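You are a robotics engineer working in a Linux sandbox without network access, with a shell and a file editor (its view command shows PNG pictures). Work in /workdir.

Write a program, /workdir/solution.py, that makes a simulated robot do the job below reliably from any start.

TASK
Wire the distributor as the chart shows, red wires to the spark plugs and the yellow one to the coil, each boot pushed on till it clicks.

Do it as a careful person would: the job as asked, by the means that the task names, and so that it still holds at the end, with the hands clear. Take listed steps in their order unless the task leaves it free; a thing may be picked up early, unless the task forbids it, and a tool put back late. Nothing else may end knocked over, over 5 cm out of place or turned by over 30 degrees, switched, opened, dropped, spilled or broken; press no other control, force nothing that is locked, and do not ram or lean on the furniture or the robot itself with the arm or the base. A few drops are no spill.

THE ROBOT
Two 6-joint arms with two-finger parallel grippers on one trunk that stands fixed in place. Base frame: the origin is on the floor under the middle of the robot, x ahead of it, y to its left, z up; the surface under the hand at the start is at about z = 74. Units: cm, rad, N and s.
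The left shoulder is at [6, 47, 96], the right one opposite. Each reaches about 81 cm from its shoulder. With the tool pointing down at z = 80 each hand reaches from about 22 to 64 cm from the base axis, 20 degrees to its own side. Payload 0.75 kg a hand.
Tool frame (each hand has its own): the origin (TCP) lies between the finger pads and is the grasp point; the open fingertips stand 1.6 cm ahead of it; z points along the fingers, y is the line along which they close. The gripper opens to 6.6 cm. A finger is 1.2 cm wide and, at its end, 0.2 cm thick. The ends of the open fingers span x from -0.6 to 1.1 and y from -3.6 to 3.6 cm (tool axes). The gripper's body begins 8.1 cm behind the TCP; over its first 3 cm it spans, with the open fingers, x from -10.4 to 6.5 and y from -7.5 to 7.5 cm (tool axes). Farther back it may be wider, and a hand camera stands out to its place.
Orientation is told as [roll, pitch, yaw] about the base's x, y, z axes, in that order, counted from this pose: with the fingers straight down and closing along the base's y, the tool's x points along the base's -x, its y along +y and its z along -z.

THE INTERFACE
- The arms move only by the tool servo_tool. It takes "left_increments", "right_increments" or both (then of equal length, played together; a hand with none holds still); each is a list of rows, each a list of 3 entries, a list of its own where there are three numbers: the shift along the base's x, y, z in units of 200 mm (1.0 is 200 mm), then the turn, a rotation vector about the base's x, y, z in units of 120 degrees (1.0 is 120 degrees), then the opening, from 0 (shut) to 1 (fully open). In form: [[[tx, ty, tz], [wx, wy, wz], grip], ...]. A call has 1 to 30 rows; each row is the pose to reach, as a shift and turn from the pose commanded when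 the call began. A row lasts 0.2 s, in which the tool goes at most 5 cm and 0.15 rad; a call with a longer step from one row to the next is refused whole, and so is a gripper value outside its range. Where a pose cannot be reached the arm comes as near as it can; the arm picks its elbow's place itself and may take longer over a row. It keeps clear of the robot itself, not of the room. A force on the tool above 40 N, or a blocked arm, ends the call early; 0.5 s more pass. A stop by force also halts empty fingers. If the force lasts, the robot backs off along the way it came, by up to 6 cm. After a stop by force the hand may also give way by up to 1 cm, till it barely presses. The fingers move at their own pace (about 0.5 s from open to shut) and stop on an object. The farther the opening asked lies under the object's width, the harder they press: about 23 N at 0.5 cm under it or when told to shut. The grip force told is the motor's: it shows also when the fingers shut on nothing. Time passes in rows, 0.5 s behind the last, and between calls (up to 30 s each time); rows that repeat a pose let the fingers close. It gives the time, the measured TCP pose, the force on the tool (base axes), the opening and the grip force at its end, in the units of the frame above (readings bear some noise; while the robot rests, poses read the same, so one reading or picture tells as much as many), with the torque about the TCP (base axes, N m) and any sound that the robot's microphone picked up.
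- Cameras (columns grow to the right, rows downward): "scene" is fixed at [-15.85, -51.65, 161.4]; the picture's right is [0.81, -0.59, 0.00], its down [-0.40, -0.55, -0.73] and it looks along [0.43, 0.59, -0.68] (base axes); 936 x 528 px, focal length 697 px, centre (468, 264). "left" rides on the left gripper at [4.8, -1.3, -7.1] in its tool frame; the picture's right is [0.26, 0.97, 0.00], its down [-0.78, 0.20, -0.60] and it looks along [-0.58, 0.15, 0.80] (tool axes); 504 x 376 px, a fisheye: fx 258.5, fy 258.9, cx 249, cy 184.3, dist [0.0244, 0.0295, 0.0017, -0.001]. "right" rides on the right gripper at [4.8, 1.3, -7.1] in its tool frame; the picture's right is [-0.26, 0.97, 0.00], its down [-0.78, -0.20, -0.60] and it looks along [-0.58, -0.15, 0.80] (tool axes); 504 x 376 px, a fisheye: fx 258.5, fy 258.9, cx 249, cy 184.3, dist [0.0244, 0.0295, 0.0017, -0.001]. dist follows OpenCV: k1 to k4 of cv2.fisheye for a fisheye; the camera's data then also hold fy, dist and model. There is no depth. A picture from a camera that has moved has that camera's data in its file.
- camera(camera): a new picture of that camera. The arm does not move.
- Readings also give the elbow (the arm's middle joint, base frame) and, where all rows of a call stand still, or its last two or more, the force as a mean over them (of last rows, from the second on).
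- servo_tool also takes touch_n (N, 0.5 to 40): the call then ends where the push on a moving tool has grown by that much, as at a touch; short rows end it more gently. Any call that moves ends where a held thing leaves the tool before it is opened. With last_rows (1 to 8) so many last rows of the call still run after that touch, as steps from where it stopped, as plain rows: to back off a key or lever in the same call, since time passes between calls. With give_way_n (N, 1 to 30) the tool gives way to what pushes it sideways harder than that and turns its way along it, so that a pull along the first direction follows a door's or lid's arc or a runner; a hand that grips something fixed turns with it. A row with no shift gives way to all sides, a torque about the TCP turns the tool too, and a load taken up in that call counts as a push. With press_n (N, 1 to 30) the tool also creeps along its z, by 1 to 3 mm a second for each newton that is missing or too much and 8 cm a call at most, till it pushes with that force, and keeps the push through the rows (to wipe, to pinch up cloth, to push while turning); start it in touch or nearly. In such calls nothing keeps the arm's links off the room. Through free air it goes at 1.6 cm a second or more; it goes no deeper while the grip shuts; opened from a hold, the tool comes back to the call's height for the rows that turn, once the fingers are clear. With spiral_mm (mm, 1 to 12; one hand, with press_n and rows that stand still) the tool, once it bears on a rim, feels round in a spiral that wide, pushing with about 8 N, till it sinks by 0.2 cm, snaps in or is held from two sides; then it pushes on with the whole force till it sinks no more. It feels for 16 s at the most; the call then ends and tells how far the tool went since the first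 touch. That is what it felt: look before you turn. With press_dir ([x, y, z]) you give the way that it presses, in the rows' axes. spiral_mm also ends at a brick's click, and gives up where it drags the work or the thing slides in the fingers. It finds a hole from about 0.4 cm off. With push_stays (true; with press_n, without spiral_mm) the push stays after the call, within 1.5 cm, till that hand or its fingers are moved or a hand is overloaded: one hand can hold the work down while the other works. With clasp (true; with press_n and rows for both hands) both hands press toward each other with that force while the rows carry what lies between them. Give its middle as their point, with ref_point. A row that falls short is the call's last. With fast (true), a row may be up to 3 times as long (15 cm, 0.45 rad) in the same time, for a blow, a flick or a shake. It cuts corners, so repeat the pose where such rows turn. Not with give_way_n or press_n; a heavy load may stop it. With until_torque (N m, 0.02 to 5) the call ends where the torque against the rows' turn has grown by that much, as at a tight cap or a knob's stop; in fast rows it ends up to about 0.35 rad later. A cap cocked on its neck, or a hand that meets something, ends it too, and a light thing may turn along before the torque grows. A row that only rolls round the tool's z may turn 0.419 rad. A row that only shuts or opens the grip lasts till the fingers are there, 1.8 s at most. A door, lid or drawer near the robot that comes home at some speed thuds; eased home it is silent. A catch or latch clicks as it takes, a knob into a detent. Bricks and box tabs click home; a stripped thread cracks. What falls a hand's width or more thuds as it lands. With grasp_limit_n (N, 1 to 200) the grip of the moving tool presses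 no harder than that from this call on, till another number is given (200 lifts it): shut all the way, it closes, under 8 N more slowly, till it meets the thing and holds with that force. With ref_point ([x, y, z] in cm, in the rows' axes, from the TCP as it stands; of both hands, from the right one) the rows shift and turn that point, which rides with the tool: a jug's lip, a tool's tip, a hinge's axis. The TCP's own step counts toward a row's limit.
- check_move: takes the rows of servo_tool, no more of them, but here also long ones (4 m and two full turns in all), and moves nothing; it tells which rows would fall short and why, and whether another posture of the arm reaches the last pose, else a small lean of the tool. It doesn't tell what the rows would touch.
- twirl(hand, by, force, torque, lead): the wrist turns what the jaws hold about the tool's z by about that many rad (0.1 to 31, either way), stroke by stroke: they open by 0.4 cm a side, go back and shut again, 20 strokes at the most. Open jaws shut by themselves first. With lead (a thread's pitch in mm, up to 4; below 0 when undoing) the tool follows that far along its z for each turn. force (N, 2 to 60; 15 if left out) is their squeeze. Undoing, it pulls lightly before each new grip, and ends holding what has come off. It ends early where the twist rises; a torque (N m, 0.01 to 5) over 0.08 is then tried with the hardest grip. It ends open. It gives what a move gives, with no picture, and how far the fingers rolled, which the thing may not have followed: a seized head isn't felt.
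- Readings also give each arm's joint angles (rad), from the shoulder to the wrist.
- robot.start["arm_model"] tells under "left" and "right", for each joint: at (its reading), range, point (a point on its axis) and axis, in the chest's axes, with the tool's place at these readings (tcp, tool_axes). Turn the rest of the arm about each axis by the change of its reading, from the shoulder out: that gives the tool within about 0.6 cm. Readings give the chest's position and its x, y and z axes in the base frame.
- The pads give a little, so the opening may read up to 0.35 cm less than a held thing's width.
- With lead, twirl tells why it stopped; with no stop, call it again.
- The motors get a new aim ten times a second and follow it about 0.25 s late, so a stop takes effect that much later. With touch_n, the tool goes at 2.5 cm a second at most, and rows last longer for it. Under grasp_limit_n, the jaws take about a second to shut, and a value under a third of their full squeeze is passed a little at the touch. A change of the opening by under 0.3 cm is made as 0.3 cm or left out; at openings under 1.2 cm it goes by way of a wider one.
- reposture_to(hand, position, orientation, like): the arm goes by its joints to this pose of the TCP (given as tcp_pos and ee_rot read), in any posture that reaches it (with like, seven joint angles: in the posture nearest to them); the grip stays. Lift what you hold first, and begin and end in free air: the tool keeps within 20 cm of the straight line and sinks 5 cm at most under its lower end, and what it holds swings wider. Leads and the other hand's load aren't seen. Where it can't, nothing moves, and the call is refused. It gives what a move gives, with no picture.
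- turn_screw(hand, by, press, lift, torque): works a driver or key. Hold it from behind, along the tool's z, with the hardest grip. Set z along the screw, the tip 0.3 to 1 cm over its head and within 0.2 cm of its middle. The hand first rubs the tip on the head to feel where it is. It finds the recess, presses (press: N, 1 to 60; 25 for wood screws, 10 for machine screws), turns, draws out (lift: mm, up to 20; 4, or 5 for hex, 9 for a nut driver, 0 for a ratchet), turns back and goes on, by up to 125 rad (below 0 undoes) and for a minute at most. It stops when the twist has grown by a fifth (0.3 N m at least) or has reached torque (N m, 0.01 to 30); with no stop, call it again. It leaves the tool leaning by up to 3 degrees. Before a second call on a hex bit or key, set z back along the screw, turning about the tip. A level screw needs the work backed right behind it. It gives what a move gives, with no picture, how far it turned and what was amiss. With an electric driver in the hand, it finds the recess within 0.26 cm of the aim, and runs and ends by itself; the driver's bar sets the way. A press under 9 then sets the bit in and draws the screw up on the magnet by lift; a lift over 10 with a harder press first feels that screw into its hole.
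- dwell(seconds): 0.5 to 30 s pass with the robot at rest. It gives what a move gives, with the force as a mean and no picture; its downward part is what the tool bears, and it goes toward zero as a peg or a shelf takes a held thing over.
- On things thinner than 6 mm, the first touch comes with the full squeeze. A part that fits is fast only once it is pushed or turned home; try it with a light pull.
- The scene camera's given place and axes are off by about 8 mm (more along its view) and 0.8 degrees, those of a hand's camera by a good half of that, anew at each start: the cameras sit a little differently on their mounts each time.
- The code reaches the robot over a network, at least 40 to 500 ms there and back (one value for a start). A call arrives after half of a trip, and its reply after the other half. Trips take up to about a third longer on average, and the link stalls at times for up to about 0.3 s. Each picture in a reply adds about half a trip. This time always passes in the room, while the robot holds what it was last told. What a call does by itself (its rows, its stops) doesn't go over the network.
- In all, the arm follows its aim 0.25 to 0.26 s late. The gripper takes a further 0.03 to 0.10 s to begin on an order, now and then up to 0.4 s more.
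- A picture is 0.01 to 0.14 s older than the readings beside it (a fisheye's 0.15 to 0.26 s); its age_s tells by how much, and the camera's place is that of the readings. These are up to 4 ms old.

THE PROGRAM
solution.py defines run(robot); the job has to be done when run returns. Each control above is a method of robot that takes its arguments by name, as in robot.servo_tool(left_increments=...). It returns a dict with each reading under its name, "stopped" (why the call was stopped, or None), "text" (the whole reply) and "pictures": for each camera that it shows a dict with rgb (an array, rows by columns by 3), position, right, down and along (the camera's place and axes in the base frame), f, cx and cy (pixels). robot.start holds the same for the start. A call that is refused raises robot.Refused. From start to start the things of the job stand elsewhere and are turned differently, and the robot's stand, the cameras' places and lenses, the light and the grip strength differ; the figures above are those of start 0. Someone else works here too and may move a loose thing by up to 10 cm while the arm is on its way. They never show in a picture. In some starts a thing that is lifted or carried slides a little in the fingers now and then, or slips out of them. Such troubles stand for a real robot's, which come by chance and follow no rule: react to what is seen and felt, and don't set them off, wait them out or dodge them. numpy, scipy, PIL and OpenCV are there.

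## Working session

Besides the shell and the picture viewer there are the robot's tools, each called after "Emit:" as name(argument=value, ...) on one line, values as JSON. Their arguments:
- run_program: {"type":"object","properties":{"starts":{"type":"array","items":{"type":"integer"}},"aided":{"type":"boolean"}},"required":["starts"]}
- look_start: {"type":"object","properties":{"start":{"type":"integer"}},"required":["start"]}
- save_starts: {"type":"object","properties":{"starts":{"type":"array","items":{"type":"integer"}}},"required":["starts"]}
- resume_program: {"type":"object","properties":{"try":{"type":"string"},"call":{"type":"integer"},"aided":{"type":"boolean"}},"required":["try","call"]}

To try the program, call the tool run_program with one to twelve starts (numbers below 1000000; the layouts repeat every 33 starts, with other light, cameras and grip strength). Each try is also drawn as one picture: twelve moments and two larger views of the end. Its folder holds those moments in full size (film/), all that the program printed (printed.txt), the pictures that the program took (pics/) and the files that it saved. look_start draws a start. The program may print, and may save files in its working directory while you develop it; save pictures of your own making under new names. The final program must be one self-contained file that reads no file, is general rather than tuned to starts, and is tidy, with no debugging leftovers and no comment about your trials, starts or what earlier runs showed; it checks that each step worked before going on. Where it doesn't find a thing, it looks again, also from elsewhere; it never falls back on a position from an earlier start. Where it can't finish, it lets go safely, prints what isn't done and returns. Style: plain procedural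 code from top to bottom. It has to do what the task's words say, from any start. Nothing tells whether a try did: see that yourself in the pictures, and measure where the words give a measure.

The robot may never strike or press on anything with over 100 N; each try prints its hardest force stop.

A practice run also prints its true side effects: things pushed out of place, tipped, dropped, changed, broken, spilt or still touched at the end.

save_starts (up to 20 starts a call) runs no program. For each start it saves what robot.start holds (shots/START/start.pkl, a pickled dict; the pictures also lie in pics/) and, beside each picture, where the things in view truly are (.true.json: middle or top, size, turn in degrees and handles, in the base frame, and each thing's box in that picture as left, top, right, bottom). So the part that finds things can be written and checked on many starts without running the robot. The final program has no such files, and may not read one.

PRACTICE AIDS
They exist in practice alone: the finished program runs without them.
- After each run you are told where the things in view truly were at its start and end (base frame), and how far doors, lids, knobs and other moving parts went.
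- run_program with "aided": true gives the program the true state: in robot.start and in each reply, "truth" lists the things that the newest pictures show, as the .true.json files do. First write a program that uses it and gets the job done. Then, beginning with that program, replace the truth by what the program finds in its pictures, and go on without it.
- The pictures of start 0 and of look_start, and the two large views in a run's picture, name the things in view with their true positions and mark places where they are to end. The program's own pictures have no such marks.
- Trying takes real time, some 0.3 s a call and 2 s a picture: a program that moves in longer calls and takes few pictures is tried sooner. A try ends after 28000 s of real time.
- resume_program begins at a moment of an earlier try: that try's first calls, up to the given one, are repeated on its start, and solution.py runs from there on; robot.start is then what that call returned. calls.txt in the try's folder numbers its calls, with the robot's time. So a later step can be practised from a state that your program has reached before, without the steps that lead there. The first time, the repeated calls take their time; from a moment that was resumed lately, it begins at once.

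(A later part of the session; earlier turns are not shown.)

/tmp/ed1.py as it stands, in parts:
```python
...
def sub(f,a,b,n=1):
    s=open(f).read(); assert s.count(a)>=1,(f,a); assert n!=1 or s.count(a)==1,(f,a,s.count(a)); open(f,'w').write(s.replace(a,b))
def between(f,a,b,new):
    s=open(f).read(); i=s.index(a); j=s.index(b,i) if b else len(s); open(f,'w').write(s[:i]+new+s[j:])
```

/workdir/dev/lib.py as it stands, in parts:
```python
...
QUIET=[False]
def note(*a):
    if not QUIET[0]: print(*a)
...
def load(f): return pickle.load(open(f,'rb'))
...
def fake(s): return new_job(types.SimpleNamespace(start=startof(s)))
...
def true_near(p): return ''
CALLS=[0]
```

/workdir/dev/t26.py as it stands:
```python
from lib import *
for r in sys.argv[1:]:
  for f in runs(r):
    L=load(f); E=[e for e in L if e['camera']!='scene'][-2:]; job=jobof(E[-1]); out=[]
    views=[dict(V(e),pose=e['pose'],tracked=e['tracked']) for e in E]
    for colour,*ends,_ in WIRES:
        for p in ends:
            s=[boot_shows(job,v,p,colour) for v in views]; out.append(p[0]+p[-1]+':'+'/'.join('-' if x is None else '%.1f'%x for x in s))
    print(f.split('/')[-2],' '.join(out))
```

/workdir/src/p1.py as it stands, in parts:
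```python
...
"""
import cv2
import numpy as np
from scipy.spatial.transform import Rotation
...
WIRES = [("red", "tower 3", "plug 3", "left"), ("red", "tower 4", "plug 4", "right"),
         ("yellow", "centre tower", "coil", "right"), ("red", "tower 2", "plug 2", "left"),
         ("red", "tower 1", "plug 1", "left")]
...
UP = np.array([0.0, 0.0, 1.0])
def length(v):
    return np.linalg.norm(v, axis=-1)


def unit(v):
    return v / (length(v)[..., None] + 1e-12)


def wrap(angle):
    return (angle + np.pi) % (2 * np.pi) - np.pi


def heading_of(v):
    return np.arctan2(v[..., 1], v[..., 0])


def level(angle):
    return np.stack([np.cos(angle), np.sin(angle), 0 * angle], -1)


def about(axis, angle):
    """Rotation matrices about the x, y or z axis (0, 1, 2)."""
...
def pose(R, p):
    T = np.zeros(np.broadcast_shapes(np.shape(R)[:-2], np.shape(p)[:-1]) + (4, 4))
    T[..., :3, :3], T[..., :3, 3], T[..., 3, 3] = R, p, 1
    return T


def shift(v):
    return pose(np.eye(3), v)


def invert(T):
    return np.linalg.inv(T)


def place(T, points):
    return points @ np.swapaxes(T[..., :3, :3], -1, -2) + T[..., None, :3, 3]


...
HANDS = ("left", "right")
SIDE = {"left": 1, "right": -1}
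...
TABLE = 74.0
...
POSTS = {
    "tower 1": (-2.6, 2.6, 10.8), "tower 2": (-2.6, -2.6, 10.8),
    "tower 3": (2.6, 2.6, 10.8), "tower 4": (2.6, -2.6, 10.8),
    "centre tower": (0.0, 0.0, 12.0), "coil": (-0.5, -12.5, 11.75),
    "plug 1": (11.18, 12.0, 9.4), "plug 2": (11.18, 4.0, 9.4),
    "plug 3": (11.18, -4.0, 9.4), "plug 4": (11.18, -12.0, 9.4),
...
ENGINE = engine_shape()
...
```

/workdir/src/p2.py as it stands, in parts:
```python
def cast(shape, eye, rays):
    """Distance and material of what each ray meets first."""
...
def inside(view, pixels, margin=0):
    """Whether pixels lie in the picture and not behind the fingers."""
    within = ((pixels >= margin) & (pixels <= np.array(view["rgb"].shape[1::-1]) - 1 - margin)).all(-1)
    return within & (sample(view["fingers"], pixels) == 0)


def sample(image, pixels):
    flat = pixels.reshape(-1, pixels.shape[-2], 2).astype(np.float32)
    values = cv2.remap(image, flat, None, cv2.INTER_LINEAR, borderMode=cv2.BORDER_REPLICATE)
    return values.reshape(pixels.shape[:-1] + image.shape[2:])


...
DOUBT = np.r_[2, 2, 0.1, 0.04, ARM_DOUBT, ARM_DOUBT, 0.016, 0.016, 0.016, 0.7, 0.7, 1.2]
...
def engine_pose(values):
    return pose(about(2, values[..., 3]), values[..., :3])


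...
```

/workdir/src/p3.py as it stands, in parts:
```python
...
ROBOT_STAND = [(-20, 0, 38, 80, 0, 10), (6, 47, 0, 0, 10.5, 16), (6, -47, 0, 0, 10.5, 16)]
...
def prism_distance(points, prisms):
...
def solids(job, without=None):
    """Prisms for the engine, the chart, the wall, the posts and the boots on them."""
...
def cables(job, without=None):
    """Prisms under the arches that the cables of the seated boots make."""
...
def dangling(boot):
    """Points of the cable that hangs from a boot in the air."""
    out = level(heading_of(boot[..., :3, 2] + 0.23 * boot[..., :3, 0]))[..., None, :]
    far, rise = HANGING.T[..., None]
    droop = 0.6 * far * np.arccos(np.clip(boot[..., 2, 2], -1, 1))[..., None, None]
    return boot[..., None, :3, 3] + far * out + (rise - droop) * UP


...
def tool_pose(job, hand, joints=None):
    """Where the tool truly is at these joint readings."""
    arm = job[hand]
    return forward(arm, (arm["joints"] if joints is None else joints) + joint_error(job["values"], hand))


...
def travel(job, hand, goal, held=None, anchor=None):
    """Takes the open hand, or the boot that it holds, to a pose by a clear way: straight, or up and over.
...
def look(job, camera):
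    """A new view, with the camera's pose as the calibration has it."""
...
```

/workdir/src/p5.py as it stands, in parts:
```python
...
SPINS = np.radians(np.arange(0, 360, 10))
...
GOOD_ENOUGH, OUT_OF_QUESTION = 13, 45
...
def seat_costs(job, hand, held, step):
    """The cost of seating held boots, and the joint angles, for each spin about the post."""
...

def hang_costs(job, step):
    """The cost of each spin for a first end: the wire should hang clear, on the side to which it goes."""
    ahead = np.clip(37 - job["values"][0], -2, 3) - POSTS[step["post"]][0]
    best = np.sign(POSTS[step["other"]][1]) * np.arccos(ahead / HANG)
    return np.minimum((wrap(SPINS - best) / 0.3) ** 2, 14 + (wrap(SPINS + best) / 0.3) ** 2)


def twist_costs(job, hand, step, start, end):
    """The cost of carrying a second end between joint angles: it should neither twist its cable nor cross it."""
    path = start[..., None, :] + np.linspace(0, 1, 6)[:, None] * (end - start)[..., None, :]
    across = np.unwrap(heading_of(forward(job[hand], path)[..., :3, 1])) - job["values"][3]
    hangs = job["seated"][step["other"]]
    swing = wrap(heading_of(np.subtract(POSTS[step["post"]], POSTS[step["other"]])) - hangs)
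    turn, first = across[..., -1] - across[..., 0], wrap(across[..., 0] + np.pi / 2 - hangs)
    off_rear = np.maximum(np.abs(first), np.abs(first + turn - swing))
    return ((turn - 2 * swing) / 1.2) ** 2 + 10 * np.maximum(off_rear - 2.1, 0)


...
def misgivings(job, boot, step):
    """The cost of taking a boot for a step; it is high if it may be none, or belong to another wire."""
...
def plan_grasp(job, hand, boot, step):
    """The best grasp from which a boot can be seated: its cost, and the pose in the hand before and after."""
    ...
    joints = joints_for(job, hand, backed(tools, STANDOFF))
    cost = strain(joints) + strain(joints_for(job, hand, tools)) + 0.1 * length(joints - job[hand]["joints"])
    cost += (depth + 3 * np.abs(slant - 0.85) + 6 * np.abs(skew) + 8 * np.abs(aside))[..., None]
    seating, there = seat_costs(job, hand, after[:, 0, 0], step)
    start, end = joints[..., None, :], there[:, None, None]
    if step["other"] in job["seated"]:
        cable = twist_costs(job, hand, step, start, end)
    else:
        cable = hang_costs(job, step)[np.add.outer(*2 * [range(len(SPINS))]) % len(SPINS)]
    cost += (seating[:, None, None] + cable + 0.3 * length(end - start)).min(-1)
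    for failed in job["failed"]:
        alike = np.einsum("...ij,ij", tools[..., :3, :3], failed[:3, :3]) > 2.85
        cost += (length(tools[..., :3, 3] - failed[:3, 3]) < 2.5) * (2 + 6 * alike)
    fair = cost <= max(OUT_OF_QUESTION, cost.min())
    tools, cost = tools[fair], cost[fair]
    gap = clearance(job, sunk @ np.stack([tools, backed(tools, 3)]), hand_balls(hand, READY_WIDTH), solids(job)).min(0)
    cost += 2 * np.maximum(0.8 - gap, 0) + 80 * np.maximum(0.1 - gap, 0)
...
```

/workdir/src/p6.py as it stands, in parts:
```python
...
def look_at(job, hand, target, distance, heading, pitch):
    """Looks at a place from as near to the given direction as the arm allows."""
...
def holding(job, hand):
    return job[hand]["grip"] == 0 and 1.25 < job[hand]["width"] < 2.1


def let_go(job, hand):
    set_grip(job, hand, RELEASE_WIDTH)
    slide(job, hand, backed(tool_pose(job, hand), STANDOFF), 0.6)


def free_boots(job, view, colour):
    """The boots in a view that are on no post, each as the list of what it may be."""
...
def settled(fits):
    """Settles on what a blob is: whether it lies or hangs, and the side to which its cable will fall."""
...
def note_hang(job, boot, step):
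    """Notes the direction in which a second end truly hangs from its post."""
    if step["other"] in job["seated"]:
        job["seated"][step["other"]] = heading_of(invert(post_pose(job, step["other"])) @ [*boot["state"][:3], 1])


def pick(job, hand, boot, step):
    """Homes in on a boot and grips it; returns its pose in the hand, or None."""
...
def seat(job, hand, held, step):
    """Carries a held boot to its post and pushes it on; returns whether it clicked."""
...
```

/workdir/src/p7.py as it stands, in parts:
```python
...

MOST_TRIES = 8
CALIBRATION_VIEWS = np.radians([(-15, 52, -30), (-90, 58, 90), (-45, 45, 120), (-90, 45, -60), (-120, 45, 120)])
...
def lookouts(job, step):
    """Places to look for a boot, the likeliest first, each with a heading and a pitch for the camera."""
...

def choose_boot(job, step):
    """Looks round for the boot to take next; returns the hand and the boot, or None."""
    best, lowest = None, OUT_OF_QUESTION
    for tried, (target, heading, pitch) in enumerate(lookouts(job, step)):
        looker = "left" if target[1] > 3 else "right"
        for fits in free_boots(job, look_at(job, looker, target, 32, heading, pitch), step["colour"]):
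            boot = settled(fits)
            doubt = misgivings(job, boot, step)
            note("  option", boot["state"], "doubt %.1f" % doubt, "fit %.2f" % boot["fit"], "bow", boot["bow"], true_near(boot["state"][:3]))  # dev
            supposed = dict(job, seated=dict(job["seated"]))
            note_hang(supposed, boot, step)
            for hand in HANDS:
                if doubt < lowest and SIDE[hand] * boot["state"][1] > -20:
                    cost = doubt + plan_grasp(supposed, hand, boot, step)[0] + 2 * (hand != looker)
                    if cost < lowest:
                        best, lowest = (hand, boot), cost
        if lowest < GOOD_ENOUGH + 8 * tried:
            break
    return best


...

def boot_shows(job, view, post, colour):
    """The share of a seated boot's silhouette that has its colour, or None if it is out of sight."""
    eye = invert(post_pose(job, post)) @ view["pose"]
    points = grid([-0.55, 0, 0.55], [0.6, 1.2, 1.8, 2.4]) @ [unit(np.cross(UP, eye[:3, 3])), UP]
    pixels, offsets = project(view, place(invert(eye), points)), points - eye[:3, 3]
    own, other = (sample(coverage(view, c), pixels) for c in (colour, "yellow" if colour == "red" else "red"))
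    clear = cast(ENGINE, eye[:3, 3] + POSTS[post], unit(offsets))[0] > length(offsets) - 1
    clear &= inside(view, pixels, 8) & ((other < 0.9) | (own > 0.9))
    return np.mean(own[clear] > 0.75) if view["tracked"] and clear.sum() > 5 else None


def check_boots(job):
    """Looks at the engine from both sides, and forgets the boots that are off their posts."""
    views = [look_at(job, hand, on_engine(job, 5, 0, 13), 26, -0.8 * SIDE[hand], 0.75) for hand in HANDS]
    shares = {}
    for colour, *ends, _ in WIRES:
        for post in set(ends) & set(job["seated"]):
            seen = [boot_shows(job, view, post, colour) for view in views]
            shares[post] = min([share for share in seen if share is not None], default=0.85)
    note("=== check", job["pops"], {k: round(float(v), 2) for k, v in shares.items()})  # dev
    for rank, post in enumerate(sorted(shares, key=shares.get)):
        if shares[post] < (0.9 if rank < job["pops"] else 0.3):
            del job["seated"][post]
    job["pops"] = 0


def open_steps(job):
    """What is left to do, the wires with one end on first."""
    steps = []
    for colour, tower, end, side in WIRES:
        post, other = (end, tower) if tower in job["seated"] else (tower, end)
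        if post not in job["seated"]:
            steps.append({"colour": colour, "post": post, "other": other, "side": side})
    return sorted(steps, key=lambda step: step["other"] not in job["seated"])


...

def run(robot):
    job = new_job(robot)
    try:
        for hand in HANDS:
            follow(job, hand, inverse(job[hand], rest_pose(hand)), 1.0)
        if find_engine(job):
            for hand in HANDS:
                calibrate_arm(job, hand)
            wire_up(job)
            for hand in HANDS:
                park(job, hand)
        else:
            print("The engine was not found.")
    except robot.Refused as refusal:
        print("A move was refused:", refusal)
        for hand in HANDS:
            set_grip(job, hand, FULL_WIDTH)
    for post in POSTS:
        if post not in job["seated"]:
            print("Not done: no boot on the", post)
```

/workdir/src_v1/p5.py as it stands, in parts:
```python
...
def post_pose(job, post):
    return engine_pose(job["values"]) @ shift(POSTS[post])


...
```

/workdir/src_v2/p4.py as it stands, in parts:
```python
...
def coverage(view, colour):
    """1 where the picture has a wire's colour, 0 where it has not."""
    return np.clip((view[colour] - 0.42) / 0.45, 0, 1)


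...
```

```bash
cd /workdir && cat > /tmp/e.py <<'E'
exec(open('/tmp/ed1.py').read())
between('src/p5.py','def hang_costs','def twist_costs','')
sub('src/p5.py','cable = hang_costs(job, step)[np.add','cable = step["hang"][np.add')
open('src/p5.py','a').write('''

def hands_for(point):
    return [hand for hand in HANDS if SIDE[hand] * point[1] > -20]


def hang_costs(job, step):
    """For each spin of a first end, the cost of what follows: the wire should hang clear, and be easy to finish."""
    post, other, costs = step["post"], step["other"], []
    across = heading_of(np.subtract(POSTS[other], POSTS[post]))
    for spin in SPINS[::2]:
        cable = dangling(post_pose(job, post) @ pose(about(2, spin), 0 * UP))
        local = place(invert(engine_pose(job["values"])), cable)
        gaps = np.minimum(prism_distance(local, solids(job, post) + cables(job)),
                          prism_distance(cable - TABLE * UP, ROBOT_STAND))
        cost = 3 * np.maximum([1, 2, 2, 2, 4] - gaps, 0).sum() + wrap(across - spin) ** 2
        if cost < 25:
            boot = {"state": np.r_[cable[-1], 0.87 * UP - 0.5 * level(spin)], "lies": False, "bow": -UP}
            supposed = dict(job, seated={**job["seated"], post: spin}, failed=[])
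            second = dict(step, post=other, other=post)
            cost += min(plan_grasp(supposed, hand, boot, second)[0] for hand in hands_for(cable[-1]))
        costs.append(min(cost, 25))
    weights = np.exp(-0.5 * (wrap(SPINS[:, None] - SPINS[::2]) / 0.22) ** 2)
    return weights @ costs / weights.sum(1)
''')
s=open('src/p6.py').read().replace('hang_costs(job, step)','step["hang"]'); open('src/p6.py','w').write(s)
between('src/p7.py','def choose_boot','def boot_shows','''def choose_boot(job, steps):
    """Looks round for the boot to take next; returns the hand, the boot and the step for it, or None."""
    best, lowest = None, OUT_OF_QUESTION
    for tried, (target, heading, pitch) in enumerate(lookouts(job, steps[0])):
        looker = "left" if target[1] > 3 else "right"
        for fits in free_boots(job, look_at(job, looker, target, 32, heading, pitch), steps[0]["colour"]):
            boot, supposed = settled(fits), dict(job, seated=dict(job["seated"]))
            doubt = misgivings(job, boot, steps[0])
            note("  option", boot["state"], "doubt %.1f" % doubt, "fit %.2f" % boot["fit"], "bow", boot["bow"], true_near(boot["state"][:3]))  # dev
            note_hang(supposed, boot, steps[0])
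            for hand, step in product(hands_for(boot["state"]), steps):
                if doubt < lowest:
                    cost = doubt + plan_grasp(supposed, hand, boot, step)[0] + 2 * (hand != looker)
                    if cost < lowest:
                        best, lowest = (hand, boot, step), cost
        if lowest < GOOD_ENOUGH + 8 * tried:
            break
    return best


def fit_end(job, steps):
    """One attempt to find, pick and seat a boot; returns whether a boot was found."""
    note("=== step", [step["post"] for step in steps], "call", CALLS[0])  # dev
    choice = choose_boot(job, steps)
    if choice is None:
        return False
    hand, boot, step = choice
    held = pick(job, hand, boot, step)
    if held is not None:
        origin = tool_pose(job, hand)
        seated = seat(job, hand, held, step)
        if not seated and holding(job, hand):
            job["failed"].append(origin)
            travel(job, hand, shift(0.6 * UP) @ origin, held, step["other"])
        job["lost"] = [] if holding(job, hand) else [tool_pose(job, hand)[:3, 3]]
        let_go(job, hand)
        note("=== result", step["post"], seated, "lost" * len(job["lost"]))  # dev
        look(job, "scene")  # dev
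    return True


''')
between('src/p7.py','def open_steps','def run(','''def ends_on(job, wire):
    return sum(post in job["seated"] for post in wire[1:3])


def next_steps(job, wire):
    """The ways to go on with a wire: its second end, or either end first."""
    colour, tower, end, side = wire
    steps = [{"colour": colour, "post": post, "other": other, "side": side}
             for post, other in ((tower, end), (end, tower)) if post not in job["seated"]]
    return steps if len(steps) == 1 else [dict(step, hang=hang_costs(job, step)) for step in steps]


def wire_up(job):
    """Fits one end after the other, always finishing a wire before beginning the next."""
    tries, stage = dict.fromkeys(WIRES, 0), None
    while True:
        wires = [wire for wire in WIRES if ends_on(job, wire) < 2 and tries[wire] < MOST_TRIES]
        if not wires:
            return
        wire = max(wires, key=lambda wire: ends_on(job, wire))
        if stage != (wire, set(job["seated"])):
            stage, steps = (wire, set(job["seated"])), next_steps(job, wire)
            job["failed"], job["shunned"], job["lost"] = [], [], []
        found = fit_end(job, steps)
        tries[wire] += 1 if found else 3
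        if job["pops"] or len(job["seated"]) == len(POSTS) or (not found and ends_on(job, wire)):
            check_boots(job)


''')
sub('src/p7.py','MOST_TRIES = 8','MOST_TRIES = 12')
sub('src/p1.py','import cv2\n','from itertools import product\n\nimport cv2\n')
between('src/p7.py','    own, other = (sample','def check_boots','''    own, other = (sample(coverage(view, c), pixels) for c in (colour, "yellow" if colour == "red" else "red"))
    clear = cast(ENGINE, eye[:3, 3] + POSTS[post], unit(offsets))[0] > length(offsets) - 1
    clear &= inside(view, pixels, 8) & ((other < 0.8) | (own > 0.8))
    return np.mean(own[clear] > (0.8 if colour == "red" else 0.4)) if view["tracked"] and clear.sum() > 5 else None


''')
E
python /tmp/e.py && cd dev && python t26.py 017 && cat > t21.py <<'E'
from lib import *
L=pickle.load(open('lay.pkl','rb'))
QUIET[0]=True
blank={'pose':pose(np.diag([1,-1,-1.]),[0,0,200]),'f':10,'cx':5,'cy':5,'red':np.zeros((10,10),np.float32),'yellow':np.zeros((10,10),np.float32)}
base=fake(0)
def first(job,s,ws,wi):
    B=L[s][1]; e=L[s][0]; cs=[]
    job['seated']={p:0. for _,t,n,_ in WIRES[:wi] for p in (t,n)}
    steps=next_steps(job,WIRES[wi])
    for w in ws:
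      a,b=np.r_[B[2*w][1],74.9],np.r_[B[2*w+1][1],74.9]; ax=unit(b-a)
      left=a[1]>e[1]; bow=np.cross(UP,ax)*(1 if left or (w==4 and s in(12,23)) else -1)-.32*UP; hand='left' if left else 'right'
      for nm,c,d in (('n',a,ax),('f',b,-ax)):
        for step in steps:
          boot={'state':np.r_[c,d],'doubt':np.eye(6)*.01,'bow':bow,'view':blank,'colour':step['colour'],'lies':True}
          cost,bef,aft=plan_grasp(job,hand,boot,step)
          k=(seat_costs(job,hand,aft,step)[0]+step['hang']).argmin()
          cs.append((cost,nm+step['post'][0].upper(),np.degrees(wrap(SPINS[k])),step['hang'][k]))
    return min(cs)
for s in eval(sys.argv[1]):
    t=time.time()
    job=dict(base,failed=[]); e=L[s][0]; job['values']=0*DOUBT; job['values'][:4]=e[0],e[1],74,e[2]
    print('%2d (%2.0f,%2.0f)'%(s,e[0],e[1]),' | '.join('%2.0f %s%4.0f h%.0f'%first(job,s,ws,wi) for wi,ws in enumerate(([1,2],[3],[4],[1],[0]))),'%.0fs'%(time.time()-t),flush=True)
E
(python t21.py "[0,2,4,7,12,13,15,21]" > /tmp/a.txt & python t21.py "[1,3,8,18,23,25,29,32]" > /tmp/b.txt; wait; sort -n /tmp/a.txt /tmp/b.txt)
```

```text
017_start0 t3:1.0/1.0 p3:0.0/0.0 t4:1.0/1.0 p4:1.0/1.0 cr:0.0/0.0 cl:1.0/- t2:1.0/- p2:1.0/1.0 t1:1.0/1.0 p1:1.0/1.0
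017_start2 t3:1.0/0.9 p3:1.0/0.8 t4:0.8/1.0 p4:1.0/1.0 cr:0.4/0.9 cl:1.0/- t2:1.0/- p2:0.1/0.7 t1:-/1.0 p1:1.0/-
017_start12 t3:1.0/0.7 p3:0.0/0.0 t4:-/0.0 p4:0.5/1.0 cr:0.3/1.0 cl:0.0/- t2:1.0/1.0 p2:1.0/1.0 t1:-/1.0 p1:1.0/1.0
017_start32 t3:1.0/0.8 p3:0.0/0.5 t4:0.9/1.0 p4:1.0/1.0 cr:0.3/1.0 cl:1.0/- t2:1.0/1.0 p2:1.0/1.0 t1:1.0/- p1:1.0/1.0
 0 (30,14) 10 nP 120 h4 | 17 nT -50 h10 | 11 fC  90 h5 | 13 nT  80 h7 |  9 nT  70 h3 20s
 1 (29, 0) 13 nT -80 h7 | 19 nT -50 h9 |  7 nC -90 h2 | 13 nT  80 h7 | 24 nT  70 h4 20s
 2 (36,11) 12 nT -90 h5 | 19 nT -60 h4 |  7 fC 100 h3 | 11 nT  90 h6 |  7 nT  70 h3 21s
 3 (31,17) 10 nP 120 h4 | 18 nT -50 h10 | 10 fC  90 h5 | 13 nT  80 h6 |  9 nT  70 h3 20s
 4 (41,10) 12 fT-130 h7 | 19 nT -60 h4 | 10 fC 100 h2 |  9 nT  90 h4 |  7 nT  70 h3 22s
 7 (32,17) 10 nP 130 h3 | 17 nT -50 h10 |  9 fC  90 h5 | 13 nT  80 h6 |  9 nT  70 h3 20s
 8 (42,11) 12 fT-130 h8 | 19 nT -60 h5 |  7 fC 100 h2 |  9 nT  90 h4 |  7 nT  70 h3 22s
12 (37, 4) 13 nT -80 h6 | 19 nT -50 h10 |  7 nC 100 h3 |  9 nT  90 h4 |  7 nT  70 h3 21s
13 (39,-1) 13 fT-130 h7 | 23 nT -50 h10 |  6 nC -90 h1 | 10 nT  80 h5 |  8 nT  70 h3 21s
15 (41, 0) 10 fT-130 h6 | 29 nT -60 h4 |  6 nC -90 h1 |  9 nT  90 h4 |  7 nT  70 h3 21s
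18 (32,11) 12 nT -90 h5 | 30 nT -60 h4 | 10 fC  90 h5 | 13 nT  80 h6 | 10 nT  70 h3 19s
21 (37,-2) 16 fT-100 h5 | 22 nT -50 h10 |  6 nC-100 h1 | 10 nT  80 h5 |  7 nT  70 h3 19s
23 (30, 5) 13 nT -80 h7 | 24 fP 140 h20 | 11 nC  90 h5 | 14 nT  80 h7 |  9 nT  70 h4 18s
25 (34,17) 10 nP 120 h4 | 18 nT -50 h10 |  9 fC 100 h4 | 11 nT  90 h6 | 31 nT  70 h3 19s
29 (46, 0) 11 fT-130 h6 | 17 nT -60 h4 |  7 nC -90 h1 | 10 nT  80 h5 |  7 nT  70 h3 21s
32 (34, 1) 13 nT -80 h6 | 14 fP 160 h8 |  6 nC -90 h1 | 10 nT  90 h6 | 11 nT  80 h3 20s
```

```bash
cd /workdir && ls && wc -l src/*.py && cat build.py && cat dev/hooks.py && cat nt.sh
```

```text
build.py
dev
mk.sh
mont.py
nt.sh
pics
runs
shots
show.py
solution.py
src
src_v1
src_v2
start0
tmp_f.png
v
  234 src/p1.py
  340 src/p2.py
  206 src/p3.py
  145 src/p4.py
  125 src/p5.py
  246 src/p6.py
  169 src/p7.py
 1465 total
import sys,glob,re
# build.py dev [extra files] | final
mode=sys.argv[1]
src=''.join(open(f).read() for f in sorted(glob.glob('/workdir/src/p[0-9].py')))
if mode=='final':
    src=''.join(l for l in src.splitlines(True) if not l.rstrip().endswith('# dev'))
else:
    src+='\n'+open('/workdir/dev/hooks.py').read()+''.join(open(f).read() for f in sys.argv[2:])
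open('/workdir/solution.py','w').write(src); compile(src,'solution.py','exec')
import pickle,time
np.set_printoptions(precision=2,suppress=True,linewidth=190)
LOG=[]; TRUTH=[None]
NOTES=open('notes.txt','w',buffering=1)
def note(*a): print(*a,file=NOTES)
def record(job,view):
    LOG.append({k:x for k,x in view.items() if k not in('smooth','look','red','yellow','rgb','fingers')}|{'png':cv2.imencode('.png',view['rgb'])[1],'truth':TRUTH[0],'values':job['values'].copy(),'doubt':job['doubt'].astype(np.float32),'seated':dict(job['seated']),'width':{h:job[h]['width'] for h in HANDS},'call':CALLS[0],'mount':{h:job[h]['mount'] for h in HANDS},'shoulder':{h:job[h]['shoulder'] for h in HANDS}})
CALLS=[0]
class Spy:
    def __init__(s,rb): s.rb=rb; s.start=rb.start; s.Refused=rb.Refused; TRUTH[0]=rb.start.get('truth')
    def __getattr__(s,n):
        def f(**k):
            r=getattr(s.rb,n)(**k); CALLS[0]+=1
            if 'truth' in r: TRUTH[0]=r['truth']
            if r.get('stopped') or 'heard' in r.get('text','') or 'reach' in r.get('text',''): note('   TEXT',CALLS[0],' | '.join(l for l in r['text'].splitlines() if not l.startswith(('left_','right_','chest','t:'))))
            return r
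        return f
def wrapped(fn):
    def run(robot):
        t=time.process_time()
        try: fn(Spy(robot))
        finally:
            pickle.dump(LOG,open('log.pkl','wb')); note('cpu',time.process_time()-t,'calls',CALLS[0])
    return run
if 'run' in globals(): run=wrapped(run)
def true_near(p):
    T=TRUTH[0]
    if not T: return ''
    B=[t for t in (T['things'] if isinstance(T,dict) else T) if 'boot' in t['name'] and 'booster' not in t['name']]
    if not B: return ''
    t=min(B,key=lambda t:length(np.array(t['centre'])-p)); return 'TRUE %s y%d t%d'%(t['centre'],t['yaw'],t['tilt'])
#!/bin/bash
# nt.sh run from to [exclude-regex]
sed -n "$2,$3p" runs/$1*/notes.txt | grep -Ev "${4:-route|miss|track|cmd.*None $|push|trace}" | sed 's/  */ /g; s/\[ /[/g; s/ \]/]/g; s/left joints allow.*//; s/right joints allow.*//' | cut -c1-${W:-170}
```

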